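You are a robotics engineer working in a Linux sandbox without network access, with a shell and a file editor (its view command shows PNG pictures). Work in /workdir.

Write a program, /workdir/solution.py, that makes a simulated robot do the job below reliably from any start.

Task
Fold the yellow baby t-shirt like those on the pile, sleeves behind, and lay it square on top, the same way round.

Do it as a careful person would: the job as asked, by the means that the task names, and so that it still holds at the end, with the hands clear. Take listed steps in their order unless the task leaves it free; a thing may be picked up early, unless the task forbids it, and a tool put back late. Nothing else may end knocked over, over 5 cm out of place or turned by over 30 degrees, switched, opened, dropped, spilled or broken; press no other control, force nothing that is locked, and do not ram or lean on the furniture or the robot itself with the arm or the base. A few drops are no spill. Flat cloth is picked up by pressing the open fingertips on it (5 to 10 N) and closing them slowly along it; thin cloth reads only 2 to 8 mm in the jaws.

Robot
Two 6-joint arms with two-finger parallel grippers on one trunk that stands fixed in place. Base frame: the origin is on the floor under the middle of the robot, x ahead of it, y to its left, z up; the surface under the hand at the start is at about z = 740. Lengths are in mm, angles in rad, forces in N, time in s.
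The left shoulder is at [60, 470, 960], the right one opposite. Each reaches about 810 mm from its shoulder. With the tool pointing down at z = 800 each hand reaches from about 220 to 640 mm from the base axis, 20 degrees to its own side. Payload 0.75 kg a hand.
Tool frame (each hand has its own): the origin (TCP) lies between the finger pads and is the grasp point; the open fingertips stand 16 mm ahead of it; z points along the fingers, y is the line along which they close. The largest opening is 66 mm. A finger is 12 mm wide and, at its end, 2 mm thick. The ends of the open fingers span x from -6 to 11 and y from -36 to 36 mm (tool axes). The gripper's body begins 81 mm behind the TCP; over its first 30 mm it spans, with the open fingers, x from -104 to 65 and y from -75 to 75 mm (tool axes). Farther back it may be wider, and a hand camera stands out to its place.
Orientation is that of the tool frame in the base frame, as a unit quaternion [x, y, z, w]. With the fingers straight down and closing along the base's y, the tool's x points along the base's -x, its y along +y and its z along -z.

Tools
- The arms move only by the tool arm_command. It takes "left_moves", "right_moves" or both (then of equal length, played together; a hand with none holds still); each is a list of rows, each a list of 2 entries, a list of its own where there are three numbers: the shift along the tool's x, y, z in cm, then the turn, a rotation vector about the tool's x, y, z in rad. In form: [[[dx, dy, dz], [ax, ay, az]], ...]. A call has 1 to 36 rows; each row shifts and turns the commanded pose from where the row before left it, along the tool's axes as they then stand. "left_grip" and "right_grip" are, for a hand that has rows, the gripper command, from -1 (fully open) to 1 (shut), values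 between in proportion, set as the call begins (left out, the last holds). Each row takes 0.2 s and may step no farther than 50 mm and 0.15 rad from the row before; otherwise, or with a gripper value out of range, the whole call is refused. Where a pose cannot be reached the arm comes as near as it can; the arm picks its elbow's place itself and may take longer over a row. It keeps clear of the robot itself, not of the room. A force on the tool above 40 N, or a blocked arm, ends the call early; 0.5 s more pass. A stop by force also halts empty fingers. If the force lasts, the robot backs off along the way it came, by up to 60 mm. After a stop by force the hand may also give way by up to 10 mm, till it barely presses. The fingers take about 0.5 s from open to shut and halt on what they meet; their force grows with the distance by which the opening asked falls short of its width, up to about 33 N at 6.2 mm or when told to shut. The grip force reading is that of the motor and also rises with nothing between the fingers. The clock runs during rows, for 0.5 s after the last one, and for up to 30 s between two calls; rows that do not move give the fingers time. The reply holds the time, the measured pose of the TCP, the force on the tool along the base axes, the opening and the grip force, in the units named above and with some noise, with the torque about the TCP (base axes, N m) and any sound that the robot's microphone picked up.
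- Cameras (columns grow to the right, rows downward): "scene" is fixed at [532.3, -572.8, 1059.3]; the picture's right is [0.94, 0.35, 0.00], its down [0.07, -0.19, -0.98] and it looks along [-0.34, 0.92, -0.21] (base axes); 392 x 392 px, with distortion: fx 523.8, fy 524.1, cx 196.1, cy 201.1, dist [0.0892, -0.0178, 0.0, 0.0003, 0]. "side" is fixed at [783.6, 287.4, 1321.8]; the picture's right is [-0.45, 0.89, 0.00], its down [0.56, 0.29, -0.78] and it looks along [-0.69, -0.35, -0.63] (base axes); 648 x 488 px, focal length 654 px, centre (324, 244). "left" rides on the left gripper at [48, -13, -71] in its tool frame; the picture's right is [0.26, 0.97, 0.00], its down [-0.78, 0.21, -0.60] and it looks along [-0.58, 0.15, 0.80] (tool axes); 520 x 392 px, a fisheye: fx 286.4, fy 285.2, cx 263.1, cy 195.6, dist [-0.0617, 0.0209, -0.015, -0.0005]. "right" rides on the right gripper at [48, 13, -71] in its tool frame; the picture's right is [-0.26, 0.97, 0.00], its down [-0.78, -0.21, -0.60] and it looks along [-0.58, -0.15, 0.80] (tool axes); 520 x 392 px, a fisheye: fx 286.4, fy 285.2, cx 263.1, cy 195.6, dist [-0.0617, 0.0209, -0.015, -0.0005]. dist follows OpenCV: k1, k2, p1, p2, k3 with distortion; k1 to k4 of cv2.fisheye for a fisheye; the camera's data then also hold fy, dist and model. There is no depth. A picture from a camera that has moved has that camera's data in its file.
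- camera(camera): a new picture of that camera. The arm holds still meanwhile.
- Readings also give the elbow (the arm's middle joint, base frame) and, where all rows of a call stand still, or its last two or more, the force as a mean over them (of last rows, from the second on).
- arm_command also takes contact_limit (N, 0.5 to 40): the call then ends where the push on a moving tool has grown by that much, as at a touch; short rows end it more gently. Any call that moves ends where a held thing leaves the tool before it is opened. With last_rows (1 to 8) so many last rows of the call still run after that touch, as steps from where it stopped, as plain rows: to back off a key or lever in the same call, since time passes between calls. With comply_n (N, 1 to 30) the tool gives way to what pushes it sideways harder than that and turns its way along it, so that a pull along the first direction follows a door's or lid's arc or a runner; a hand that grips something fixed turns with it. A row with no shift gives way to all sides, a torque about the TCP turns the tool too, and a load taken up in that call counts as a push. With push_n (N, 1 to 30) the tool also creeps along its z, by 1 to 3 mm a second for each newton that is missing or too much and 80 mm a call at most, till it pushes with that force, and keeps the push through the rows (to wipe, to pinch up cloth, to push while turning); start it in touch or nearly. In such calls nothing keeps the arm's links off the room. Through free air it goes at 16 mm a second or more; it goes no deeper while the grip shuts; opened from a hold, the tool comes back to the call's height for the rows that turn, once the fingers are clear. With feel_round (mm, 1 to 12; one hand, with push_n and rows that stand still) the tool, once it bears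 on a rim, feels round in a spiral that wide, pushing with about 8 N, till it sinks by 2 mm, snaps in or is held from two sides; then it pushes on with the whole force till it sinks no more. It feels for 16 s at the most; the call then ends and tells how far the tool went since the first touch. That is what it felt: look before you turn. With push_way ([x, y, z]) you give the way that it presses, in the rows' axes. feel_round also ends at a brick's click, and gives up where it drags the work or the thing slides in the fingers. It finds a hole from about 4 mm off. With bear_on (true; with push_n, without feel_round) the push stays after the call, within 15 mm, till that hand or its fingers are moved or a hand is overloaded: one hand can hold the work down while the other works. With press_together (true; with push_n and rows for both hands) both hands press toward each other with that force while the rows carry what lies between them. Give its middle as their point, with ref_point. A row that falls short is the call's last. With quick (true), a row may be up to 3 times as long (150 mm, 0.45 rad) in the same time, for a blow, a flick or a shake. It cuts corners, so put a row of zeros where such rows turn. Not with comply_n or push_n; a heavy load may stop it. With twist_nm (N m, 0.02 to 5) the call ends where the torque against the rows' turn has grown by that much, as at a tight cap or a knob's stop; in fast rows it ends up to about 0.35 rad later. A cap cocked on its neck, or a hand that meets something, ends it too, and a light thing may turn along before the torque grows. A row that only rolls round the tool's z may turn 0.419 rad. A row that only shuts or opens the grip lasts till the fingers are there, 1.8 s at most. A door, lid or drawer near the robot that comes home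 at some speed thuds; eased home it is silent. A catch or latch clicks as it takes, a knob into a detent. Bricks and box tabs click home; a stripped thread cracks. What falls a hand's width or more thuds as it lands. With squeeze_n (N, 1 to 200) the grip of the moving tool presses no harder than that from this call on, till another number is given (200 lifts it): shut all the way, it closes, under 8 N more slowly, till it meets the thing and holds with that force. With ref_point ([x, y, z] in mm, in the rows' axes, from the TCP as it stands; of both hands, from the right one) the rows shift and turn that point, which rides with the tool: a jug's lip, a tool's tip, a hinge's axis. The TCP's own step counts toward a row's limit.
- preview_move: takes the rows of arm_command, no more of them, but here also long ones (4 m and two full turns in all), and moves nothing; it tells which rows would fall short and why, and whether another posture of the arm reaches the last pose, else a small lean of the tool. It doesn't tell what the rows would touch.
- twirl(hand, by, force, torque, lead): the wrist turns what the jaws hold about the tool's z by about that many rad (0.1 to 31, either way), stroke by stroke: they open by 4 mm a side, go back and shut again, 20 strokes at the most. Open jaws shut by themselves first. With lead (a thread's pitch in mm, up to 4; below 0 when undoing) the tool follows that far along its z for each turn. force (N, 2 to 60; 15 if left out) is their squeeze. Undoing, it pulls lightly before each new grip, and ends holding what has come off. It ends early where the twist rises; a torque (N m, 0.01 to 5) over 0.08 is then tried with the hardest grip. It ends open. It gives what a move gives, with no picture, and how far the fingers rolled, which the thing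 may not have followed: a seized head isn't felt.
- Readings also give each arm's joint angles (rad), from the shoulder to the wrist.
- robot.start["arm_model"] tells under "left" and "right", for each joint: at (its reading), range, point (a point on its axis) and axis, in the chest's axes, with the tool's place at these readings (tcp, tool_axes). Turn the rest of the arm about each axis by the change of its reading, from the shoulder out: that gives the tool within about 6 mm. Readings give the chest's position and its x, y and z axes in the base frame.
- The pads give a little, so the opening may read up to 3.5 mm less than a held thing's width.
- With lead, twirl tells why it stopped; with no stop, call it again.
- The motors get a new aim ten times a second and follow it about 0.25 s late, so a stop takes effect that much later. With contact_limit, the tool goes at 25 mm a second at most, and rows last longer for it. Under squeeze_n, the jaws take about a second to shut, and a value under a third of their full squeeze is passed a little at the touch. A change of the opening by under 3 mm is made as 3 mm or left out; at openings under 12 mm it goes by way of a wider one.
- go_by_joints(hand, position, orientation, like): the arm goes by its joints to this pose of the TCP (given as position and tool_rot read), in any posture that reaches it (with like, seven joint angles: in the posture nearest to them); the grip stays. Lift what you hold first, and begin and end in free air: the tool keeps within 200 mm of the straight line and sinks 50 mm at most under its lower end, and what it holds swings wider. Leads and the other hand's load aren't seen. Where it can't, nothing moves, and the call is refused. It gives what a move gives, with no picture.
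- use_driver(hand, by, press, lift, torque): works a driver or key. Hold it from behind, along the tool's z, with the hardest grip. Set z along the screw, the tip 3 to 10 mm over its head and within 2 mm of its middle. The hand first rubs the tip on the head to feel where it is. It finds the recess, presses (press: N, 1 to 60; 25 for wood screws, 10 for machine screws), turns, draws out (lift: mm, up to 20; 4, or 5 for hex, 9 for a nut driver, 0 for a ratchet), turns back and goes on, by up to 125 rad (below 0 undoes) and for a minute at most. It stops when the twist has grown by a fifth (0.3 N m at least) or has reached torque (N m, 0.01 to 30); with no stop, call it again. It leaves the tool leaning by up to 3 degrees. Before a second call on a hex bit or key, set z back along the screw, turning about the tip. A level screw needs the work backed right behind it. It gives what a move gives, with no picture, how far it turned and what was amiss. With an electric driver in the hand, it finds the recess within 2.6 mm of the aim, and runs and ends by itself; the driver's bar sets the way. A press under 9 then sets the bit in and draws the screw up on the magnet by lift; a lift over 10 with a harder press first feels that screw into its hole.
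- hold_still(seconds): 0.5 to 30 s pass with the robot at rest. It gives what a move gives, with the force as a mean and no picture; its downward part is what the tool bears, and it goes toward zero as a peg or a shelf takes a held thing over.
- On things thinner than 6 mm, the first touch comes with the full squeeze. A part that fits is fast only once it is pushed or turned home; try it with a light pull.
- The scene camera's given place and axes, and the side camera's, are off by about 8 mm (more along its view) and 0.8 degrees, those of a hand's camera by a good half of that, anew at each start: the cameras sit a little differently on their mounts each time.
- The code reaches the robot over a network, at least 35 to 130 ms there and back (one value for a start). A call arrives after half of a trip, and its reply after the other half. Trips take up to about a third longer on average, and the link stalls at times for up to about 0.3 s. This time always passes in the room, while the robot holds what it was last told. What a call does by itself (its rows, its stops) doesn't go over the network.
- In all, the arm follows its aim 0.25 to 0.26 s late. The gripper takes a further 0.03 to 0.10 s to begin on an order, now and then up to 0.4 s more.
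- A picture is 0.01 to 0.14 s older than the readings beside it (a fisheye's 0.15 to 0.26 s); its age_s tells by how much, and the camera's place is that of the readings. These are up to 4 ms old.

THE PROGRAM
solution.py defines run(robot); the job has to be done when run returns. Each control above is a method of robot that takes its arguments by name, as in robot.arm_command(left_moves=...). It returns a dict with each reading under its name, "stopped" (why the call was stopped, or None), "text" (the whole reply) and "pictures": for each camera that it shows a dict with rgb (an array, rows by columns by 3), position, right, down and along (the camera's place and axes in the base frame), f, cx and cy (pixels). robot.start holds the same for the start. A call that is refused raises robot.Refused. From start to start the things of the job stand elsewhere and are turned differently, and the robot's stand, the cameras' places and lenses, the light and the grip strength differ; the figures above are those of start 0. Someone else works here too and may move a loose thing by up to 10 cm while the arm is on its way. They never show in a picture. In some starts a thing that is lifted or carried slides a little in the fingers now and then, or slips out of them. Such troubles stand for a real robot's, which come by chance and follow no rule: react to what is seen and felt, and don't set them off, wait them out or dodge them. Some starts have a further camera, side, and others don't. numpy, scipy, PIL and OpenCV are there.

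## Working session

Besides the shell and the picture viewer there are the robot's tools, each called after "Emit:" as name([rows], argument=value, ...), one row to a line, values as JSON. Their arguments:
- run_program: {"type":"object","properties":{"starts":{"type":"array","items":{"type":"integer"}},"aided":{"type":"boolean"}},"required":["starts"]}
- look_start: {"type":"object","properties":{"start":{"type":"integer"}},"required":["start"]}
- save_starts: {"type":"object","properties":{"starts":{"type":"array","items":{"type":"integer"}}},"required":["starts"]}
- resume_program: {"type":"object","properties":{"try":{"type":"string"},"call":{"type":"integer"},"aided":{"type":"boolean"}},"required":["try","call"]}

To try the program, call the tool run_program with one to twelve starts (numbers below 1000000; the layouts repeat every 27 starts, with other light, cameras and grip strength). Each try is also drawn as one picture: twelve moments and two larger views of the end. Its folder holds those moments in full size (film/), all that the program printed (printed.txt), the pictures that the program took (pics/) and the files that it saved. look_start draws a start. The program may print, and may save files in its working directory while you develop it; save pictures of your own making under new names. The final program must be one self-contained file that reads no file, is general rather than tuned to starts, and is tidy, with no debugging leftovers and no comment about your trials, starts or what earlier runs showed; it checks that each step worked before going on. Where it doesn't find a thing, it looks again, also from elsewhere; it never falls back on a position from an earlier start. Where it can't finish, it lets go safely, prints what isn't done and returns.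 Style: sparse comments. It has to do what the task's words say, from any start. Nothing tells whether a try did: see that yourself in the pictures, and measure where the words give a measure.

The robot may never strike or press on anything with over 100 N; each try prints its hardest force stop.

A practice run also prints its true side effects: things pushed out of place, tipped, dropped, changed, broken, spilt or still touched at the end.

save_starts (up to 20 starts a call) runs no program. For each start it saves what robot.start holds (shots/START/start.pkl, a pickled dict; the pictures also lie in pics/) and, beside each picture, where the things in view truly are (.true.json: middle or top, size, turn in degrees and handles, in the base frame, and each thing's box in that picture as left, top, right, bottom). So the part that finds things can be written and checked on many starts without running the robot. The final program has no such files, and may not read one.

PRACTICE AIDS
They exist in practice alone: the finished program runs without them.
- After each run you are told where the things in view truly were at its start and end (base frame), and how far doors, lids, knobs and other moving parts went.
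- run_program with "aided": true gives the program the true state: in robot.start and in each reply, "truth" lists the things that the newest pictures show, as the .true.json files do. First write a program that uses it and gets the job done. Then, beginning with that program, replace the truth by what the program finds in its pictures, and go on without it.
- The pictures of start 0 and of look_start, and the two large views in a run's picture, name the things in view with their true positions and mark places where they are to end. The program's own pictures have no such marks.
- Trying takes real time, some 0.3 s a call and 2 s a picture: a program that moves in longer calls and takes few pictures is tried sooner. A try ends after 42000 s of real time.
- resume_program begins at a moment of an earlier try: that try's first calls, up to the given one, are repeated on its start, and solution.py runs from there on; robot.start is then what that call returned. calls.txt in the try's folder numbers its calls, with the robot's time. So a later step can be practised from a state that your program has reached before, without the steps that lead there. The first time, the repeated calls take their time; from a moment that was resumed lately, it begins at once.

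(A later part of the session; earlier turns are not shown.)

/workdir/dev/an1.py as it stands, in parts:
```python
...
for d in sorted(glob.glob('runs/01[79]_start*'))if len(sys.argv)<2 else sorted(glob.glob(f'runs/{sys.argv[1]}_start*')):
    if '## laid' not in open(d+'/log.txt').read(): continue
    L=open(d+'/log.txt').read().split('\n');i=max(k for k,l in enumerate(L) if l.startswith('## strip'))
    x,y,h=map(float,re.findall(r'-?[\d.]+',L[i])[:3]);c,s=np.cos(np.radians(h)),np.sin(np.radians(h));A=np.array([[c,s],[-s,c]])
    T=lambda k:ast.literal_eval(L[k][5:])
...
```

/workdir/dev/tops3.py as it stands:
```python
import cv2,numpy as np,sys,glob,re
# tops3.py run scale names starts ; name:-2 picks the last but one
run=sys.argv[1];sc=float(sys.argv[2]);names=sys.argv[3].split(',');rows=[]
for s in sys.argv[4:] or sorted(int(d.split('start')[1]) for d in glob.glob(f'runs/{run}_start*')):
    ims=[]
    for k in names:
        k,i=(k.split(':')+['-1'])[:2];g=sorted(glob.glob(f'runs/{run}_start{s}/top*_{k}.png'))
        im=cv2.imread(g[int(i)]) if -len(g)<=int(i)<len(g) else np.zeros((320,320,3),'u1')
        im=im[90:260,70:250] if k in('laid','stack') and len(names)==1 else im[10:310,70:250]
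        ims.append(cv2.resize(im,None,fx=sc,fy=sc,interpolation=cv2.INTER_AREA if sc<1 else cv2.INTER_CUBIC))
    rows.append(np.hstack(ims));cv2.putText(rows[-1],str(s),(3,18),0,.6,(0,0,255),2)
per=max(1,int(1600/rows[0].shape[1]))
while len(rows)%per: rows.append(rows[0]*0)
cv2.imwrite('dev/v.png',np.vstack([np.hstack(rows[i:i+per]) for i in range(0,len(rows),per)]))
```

Emit:
run_program(starts=[54,55,56,58,61,64,67,68,72,73,79,80], aided=true)

```text
start 54: the program ran to its end; ended at 157 s after 100 calls; force stops 0; side effects: none; picture: runs/021_start54/film.png
truly, at the start (base frame, mm): baby t-shirt middle [462.0, 69.0, 742.0], its own corners (two of the hem, then the upper outer ends) [[276.0, 199.0, 742.0], [283.0, -70.0, 744.0], [554.0, -138.0, 743.0], [544.0, 280.0, 743.0]], the middle of its top edge [622.0, 73.0, 742.0], 100% lying open; folded baby t-shirt middle [339.0, -351.0, 770.0], turned -54.0 degrees; folded baby t-shirt middle [340.0, -361.0, 750.0], turned -57.0 degrees
truly, at the end (base frame, mm): baby t-shirt middle [334.0, -358.0, 793.0], its own corners (two of the hem, then the upper outer ends) [[367.0, -270.0, 788.0], [429.0, -400.0, 790.0], [378.0, -341.0, 794.0], [393.0, -333.0, 792.0]], the middle of its top edge [404.0, -302.0, 782.0], 32% lying open; folded baby t-shirt middle [341.0, -357.0, 770.0], turned -58.0 degrees; folded baby t-shirt middle [337.0, -356.0, 750.0], turned -59.0 degrees
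54 {'path': 'A'}
strip <278 57 -3.0> [178 158 148 138 138]
laid -93 83 [[81 85 93 77] [75 81 85 83]]
time 156.7

start 55: the program ran to its end; ended at 155 s after 96 calls; force stops 0; side effects: none; picture: runs/021_start55/film.png
truly, at the start (base frame, mm): baby t-shirt middle [380.0, 34.0, 742.0], its own corners (two of the hem, then the upper outer ends) [[179.0, 139.0, 742.0], [220.0, -127.0, 744.0], [498.0, -160.0, 743.0], [435.0, 253.0, 743.0]], the middle of its top edge [539.0, 58.0, 742.0], 100% lying open; folded baby t-shirt middle [438.0, -334.0, 770.0], turned -95.0 degrees; folded baby t-shirt middle [434.0, -347.0, 750.0], turned -97.0 degrees
truly, at the end (base frame, mm): baby t-shirt middle [428.0, -327.0, 796.0], its own corners (two of the hem, then the upper outer ends) [[500.0, -305.0, 787.0], [467.0, -337.0, 796.0], [437.0, -339.0, 808.0], [479.0, -364.0, 786.0]], the middle of its top edge [522.0, -315.0, 782.0], 27% lying open; folded baby t-shirt middle [435.0, -330.0, 770.0], turned -100.0 degrees; folded baby t-shirt middle [433.0, -337.0, 750.0], turned -99.0 degrees
55 {'path': 'B'}
strip <274 53 -4.0> [106 118 132 140 140]
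laid -91 85 [[70 77 87 81] [65 73 73 75]]
time 154.8

start 56: the program ran to its end; ended at 196 s after 124 calls; force stops 0; side effects: none; picture: runs/021_start56/film.png
truly, at the start (base frame, mm): baby t-shirt middle [409.0, -41.0, 742.0], its own corners (two of the hem, then the upper outer ends) [[228.0, 95.0, 742.0], [225.0, -174.0, 744.0], [494.0, -251.0, 743.0], [498.0, 167.0, 743.0]], the middle of its top edge [569.0, -43.0, 742.0], 100% lying open; folded baby t-shirt middle [337.0, -366.0, 770.0], turned -61.0 degrees; folded baby t-shirt middle [337.0, -372.0, 750.0], turned -64.0 degrees
truly, at the end (base frame, mm): baby t-shirt middle [331.0, -374.0, 797.0], its own corners (two of the hem, then the upper outer ends) [[379.0, -314.0, 787.0], [405.0, -415.0, 789.0], [365.0, -323.0, 791.0], [382.0, -369.0, 791.0]], the middle of its top edge [418.0, -350.0, 782.0], 25% lying open; folded baby t-shirt middle [339.0, -369.0, 770.0], turned -70.0 degrees; folded baby t-shirt middle [338.0, -367.0, 750.0], turned -70.0 degrees
56 {'path': 'C'}
strip <261 62 -6.7> [114 114 114 114 128]
laid -97 83 [[65 67 69 67] [53 71 79 89]]
mishap the yellow cloth has been moved
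time 195.9

start 58: the program ran to its end; ended at 147 s after 98 calls; force stops 0; side effects: none; picture: runs/021_start58/film.png
truly, at the start (base frame, mm): baby t-shirt middle [441.0, 34.0, 742.0], its own corners (two of the hem, then the upper outer ends) [[265.0, 176.0, 742.0], [253.0, -93.0, 744.0], [519.0, -179.0, 743.0], [537.0, 239.0, 743.0]], the middle of its top edge [601.0, 27.0, 742.0], 100% lying open; folded baby t-shirt middle [477.0, -348.0, 770.0], turned -72.0 degrees; folded baby t-shirt middle [478.0, -351.0, 750.0], turned -75.0 degrees; pack of baby wipes middle [780.0, 430.0, 766.0], turned -96.0 degrees
truly, at the end (base frame, mm): baby t-shirt middle [480.0, -357.0, 798.0], its own corners (two of the hem, then the upper outer ends) [[510.0, -316.0, 801.0], [535.0, -363.0, 785.0], [524.0, -370.0, 803.0], [522.0, -357.0, 799.0]], the middle of its top edge [571.0, -338.0, 780.0], 26% lying open; folded baby t-shirt middle [480.0, -341.0, 770.0], turned -76.0 degrees; folded baby t-shirt middle [479.0, -339.0, 750.0], turned -76.0 degrees; rubber duck middle [800.0, -410.0, 778.0], turned -125.0 degrees
58 {'path': 'D'}
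strip <265 31 -1.8> [118 122 126 128 130]
laid -93 87 [[55 57 59 61] [68 81 91 95]]
time 147.1

start 61: the program ran to its end; ended at 194 s after 116 calls; force stops 0; side effects: none; picture: runs/021_start61/film.png
truly, at the start (base frame, mm): baby t-shirt middle [392.0, 67.0, 742.0], its own corners (two of the hem, then the upper outer ends) [[210.0, 202.0, 742.0], [209.0, -67.0, 744.0], [478.0, -142.0, 743.0], [480.0, 276.0, 743.0]], the middle of its top edge [552.0, 66.0, 742.0], 100% lying open; folded baby t-shirt middle [324.0, -272.0, 770.0], turned -114.0 degrees; folded baby t-shirt middle [317.0, -283.0, 750.0], turned -116.0 degrees; pack of baby wipes middle [730.0, 480.0, 766.0], turned -96.0 degrees
truly, at the end (base frame, mm): baby t-shirt middle [318.0, -260.0, 796.0], its own corners (two of the hem, then the upper outer ends) [[407.0, -244.0, 787.0], [345.0, -300.0, 793.0], [384.0, -246.0, 803.0], [337.0, -310.0, 791.0]], the middle of its top edge [405.0, -288.0, 782.0], 27% lying open; folded baby t-shirt middle [322.0, -270.0, 770.0], turned -116.0 degrees; folded baby t-shirt middle [318.0, -276.0, 750.0], turned -115.0 degrees
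61 {'path': 'A', 'pat': [-45]}
!t44 !t45 !t54 !t54 strip <289 54 -4.9> [124 126 132 130 138]
laid -93 83 [[73 77 81 81] [63 63 65 65]]
time 193.7

start 64: the program ran to its end; ended at 169 s after 105 calls; force stops 0; side effects: none; picture: runs/021_start64/film.png
truly, at the start (base frame, mm): baby t-shirt middle [431.0, -110.0, 742.0], its own corners (two of the hem, then the upper outer ends) [[227.0, -12.0, 742.0], [278.0, -277.0, 744.0], [557.0, -299.0, 743.0], [478.0, 111.0, 743.0]], the middle of its top edge [590.0, -80.0, 742.0], 100% lying open; folded baby t-shirt middle [438.0, -453.0, 770.0], turned -79.0 degrees; folded baby t-shirt middle [438.0, -456.0, 750.0], turned -81.0 degrees
truly, at the end (base frame, mm): baby t-shirt middle [437.0, -451.0, 795.0], its own corners (two of the hem, then the upper outer ends) [[485.0, -436.0, 788.0], [493.0, -470.0, 794.0], [489.0, -409.0, 797.0], [479.0, -427.0, 789.0]], the middle of its top edge [528.0, -426.0, 779.0], 27% lying open; folded baby t-shirt middle [438.0, -451.0, 770.0], turned -82.0 degrees; folded baby t-shirt middle [439.0, -450.0, 750.0], turned -83.0 degrees; rubber duck middle [800.0, -510.0, 778.0], turned -125.0 degrees
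64 {'path': 'B', 'pat': [-45]}
strip <265 52 -5.0> [98 112 122 122 128]
laid -89 91 [[67 69 73 81] [63 69 75 79]]
time 169.0

start 67: the program ran to its end; ended at 88 s after 59 calls; force stops 0; side effects: none; picture: runs/021_start67/film.png
truly, at the start (base frame, mm): baby t-shirt middle [445.0, -11.0, 742.0], its own corners (two of the hem, then the upper outer ends) [[249.0, 103.0, 742.0], [278.0, -164.0, 744.0], [555.0, -209.0, 743.0], [509.0, 207.0, 743.0]], the middle of its top edge [605.0, 7.0, 742.0], 100% lying open; folded baby t-shirt middle [467.0, -398.0, 770.0], turned -100.0 degrees; folded baby t-shirt middle [462.0, -414.0, 750.0], turned -103.0 degrees
truly, at the end (base frame, mm): baby t-shirt middle [467.0, 87.0, 751.0], its own corners (two of the hem, then the upper outer ends) [[291.0, 20.0, 742.0], [305.0, 99.0, 756.0], [558.0, 44.0, 756.0], [570.0, 55.0, 742.0]], the middle of its top edge [605.0, 123.0, 774.0], 41% lying open; folded baby t-shirt middle [467.0, -398.0, 770.0], turned -100.0 degrees
67 {'path': 'C', 'pat': [-45, 30]}
!t46 UNFINISHED the shirt no longer lies flat
time 88.0

start 68: the program ran to its end; ended at 240 s after 172 calls; force stops 0; side effects: baby pile was pushed out of place; picture: runs/021_start68/film.png
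truly, at the start (base frame, mm): baby t-shirt middle [384.0, -84.0, 742.0], its own corners (two of the hem, then the upper outer ends) [[223.0, 76.0, 742.0], [184.0, -190.0, 744.0], [440.0, -303.0, 743.0], [501.0, 110.0, 743.0]], the middle of its top edge [543.0, -107.0, 742.0], 100% lying open; folded baby t-shirt middle [456.0, -505.0, 770.0], turned -119.0 degrees; folded baby t-shirt middle [449.0, -512.0, 750.0], turned -121.0 degrees
truly, at the end (base frame, mm): baby t-shirt middle [388.0, -486.0, 796.0], its own corners (two of the hem, then the upper outer ends) [[441.0, -441.0, 785.0], [446.0, -518.0, 783.0], [444.0, -539.0, 785.0], [460.0, -520.0, 788.0]], the middle of its top edge [474.0, -489.0, 783.0], 28% lying open; folded baby t-shirt middle [392.0, -484.0, 770.0], turned -89.0 degrees; folded baby t-shirt middle [392.0, -488.0, 750.0], turned -92.0 degrees
68 {'path': 'D', 'pat': [-45, 30]}
strip <273 67 -6.3> [112 112 108 118 122]
laid -93 83 [[63 71 83 75] [58 71 89 99]]
!t204 !t204 mishap the fingers came down on something beside the pile
!t212 !t213 !t214 !t215 !t216 !t217 !t224 !t225 !t226 !t227 !t228 !t228 !t236 !t236 !t238 !t239 !t240 UNFINISHED the pile was not found again
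time 239.6

start 72: the program ran to its end; ended at 157 s after 102 calls; force stops 0; side effects: none; picture: runs/021_start72/film.png
truly, at the start (base frame, mm): baby t-shirt middle [406.0, 21.0, 742.0], its own corners (two of the hem, then the upper outer ends) [[194.0, 100.0, 742.0], [269.0, -159.0, 744.0], [549.0, -156.0, 743.0], [433.0, 246.0, 743.0]], the middle of its top edge [561.0, 66.0, 742.0], 100% lying open; folded baby t-shirt middle [462.0, -306.0, 770.0], turned -66.0 degrees; folded baby t-shirt middle [463.0, -309.0, 750.0], turned -68.0 degrees
truly, at the end (base frame, mm): baby t-shirt middle [454.0, -312.0, 795.0], its own corners (two of the hem, then the upper outer ends) [[504.0, -265.0, 799.0], [510.0, -305.0, 792.0], [505.0, -275.0, 791.0], [501.0, -328.0, 800.0]], the middle of its top edge [536.0, -275.0, 782.0], 28% lying open; folded baby t-shirt middle [458.0, -308.0, 770.0], turned -71.0 degrees; folded baby t-shirt middle [457.0, -306.0, 750.0], turned -72.0 degrees; rubber duck middle [750.0, -410.0, 778.0], turned -125.0 degrees
72 {'path': 'AB'}
strip <284 52 -7.2> [102 122 136 136 142]
laid -93 87 [[70 71 75 77] [71 75 81 89]]
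time 157.3

start 73: the program ran to its end; ended at 158 s after 102 calls; force stops 0; side effects: none; picture: runs/021_start73/film.png
truly, at the start (base frame, mm): baby t-shirt middle [498.0, -95.0, 742.0], its own corners (two of the hem, then the upper outer ends) [[306.0, 27.0, 742.0], [326.0, -242.0, 744.0], [600.0, -297.0, 743.0], [570.0, 120.0, 743.0]], the middle of its top edge [658.0, -83.0, 742.0], 100% lying open; folded baby t-shirt middle [460.0, -364.0, 770.0], turned -109.0 degrees; folded baby t-shirt middle [454.0, -378.0, 750.0], turned -112.0 degrees
truly, at the end (base frame, mm): baby t-shirt middle [449.0, -363.0, 798.0], its own corners (two of the hem, then the upper outer ends) [[493.0, -375.0, 790.0], [493.0, -406.0, 785.0], [509.0, -354.0, 781.0], [486.0, -431.0, 793.0]], the middle of its top edge [539.0, -392.0, 781.0], 26% lying open; folded baby t-shirt middle [452.0, -366.0, 770.0], turned -110.0 degrees; folded baby t-shirt middle [449.0, -374.0, 750.0], turned -110.0 degrees
73 {'path': 'B', 'w_top': 64}
strip <277 43 0.2> [106 110 118 118 136]
laid -87 91 [[65 69 71 75] [57 65 67 79]]
time 158.0

start 79: the program ran to its end; ended at 172 s after 107 calls; force stops 0; side effects: none; picture: runs/021_start79/film.png
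truly, at the start (base frame, mm): baby t-shirt middle [449.0, -59.0, 742.0], its own corners (two of the hem, then the upper outer ends) [[247.0, 42.0, 742.0], [293.0, -223.0, 744.0], [572.0, -250.0, 743.0], [500.0, 162.0, 743.0]], the middle of its top edge [608.0, -32.0, 742.0], 100% lying open; folded baby t-shirt middle [324.0, -404.0, 770.0], turned -100.0 degrees; folded baby t-shirt middle [319.0, -419.0, 750.0], turned -102.0 degrees
truly, at the end (base frame, mm): baby t-shirt middle [315.0, -407.0, 796.0], its own corners (two of the hem, then the upper outer ends) [[374.0, -409.0, 782.0], [348.0, -460.0, 782.0], [380.0, -421.0, 788.0], [361.0, -445.0, 794.0]], the middle of its top edge [405.0, -434.0, 781.0], 27% lying open; folded baby t-shirt middle [323.0, -401.0, 770.0], turned -106.0 degrees; folded baby t-shirt middle [321.0, -413.0, 750.0], turned -106.0 degrees
79 {'path': 'C', 'w_top': 64}
strip <271 65 -7.1> [104 108 118 124 142]
laid -93 87 [[63 61 63 61] [60 75 93 91]]
time 171.5

start 80: the program ran to its end; ended at 190 s after 120 calls; force stops 0; side effects: none; picture: runs/021_start80/film.png
truly, at the start (base frame, mm): baby t-shirt middle [404.0, -45.0, 742.0], its own corners (two of the hem, then the upper outer ends) [[217.0, 83.0, 742.0], [226.0, -186.0, 744.0], [498.0, -251.0, 743.0], [484.0, 167.0, 743.0]], the middle of its top edge [564.0, -39.0, 742.0], 100% lying open; folded baby t-shirt middle [470.0, -391.0, 770.0], turned -70.0 degrees; folded baby t-shirt middle [470.0, -394.0, 750.0], turned -72.0 degrees
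truly, at the end (base frame, mm): baby t-shirt middle [461.0, -394.0, 795.0], its own corners (two of the hem, then the upper outer ends) [[509.0, -365.0, 788.0], [519.0, -427.0, 787.0], [510.0, -345.0, 798.0], [530.0, -390.0, 781.0]], the middle of its top edge [552.0, -363.0, 781.0], 28% lying open; folded baby t-shirt middle [466.0, -392.0, 770.0], turned -74.0 degrees; folded baby t-shirt middle [466.0, -389.0, 750.0], turned -75.0 degrees; rubber duck middle [800.0, -460.0, 778.0], turned -125.0 degrees
80 {'path': 'AC'}
strip <279 77 -7.8> [104 112 126 136 134]
laid -93 89 [[65 73 79 89] [63 73 79 83]]
time 189.4
```

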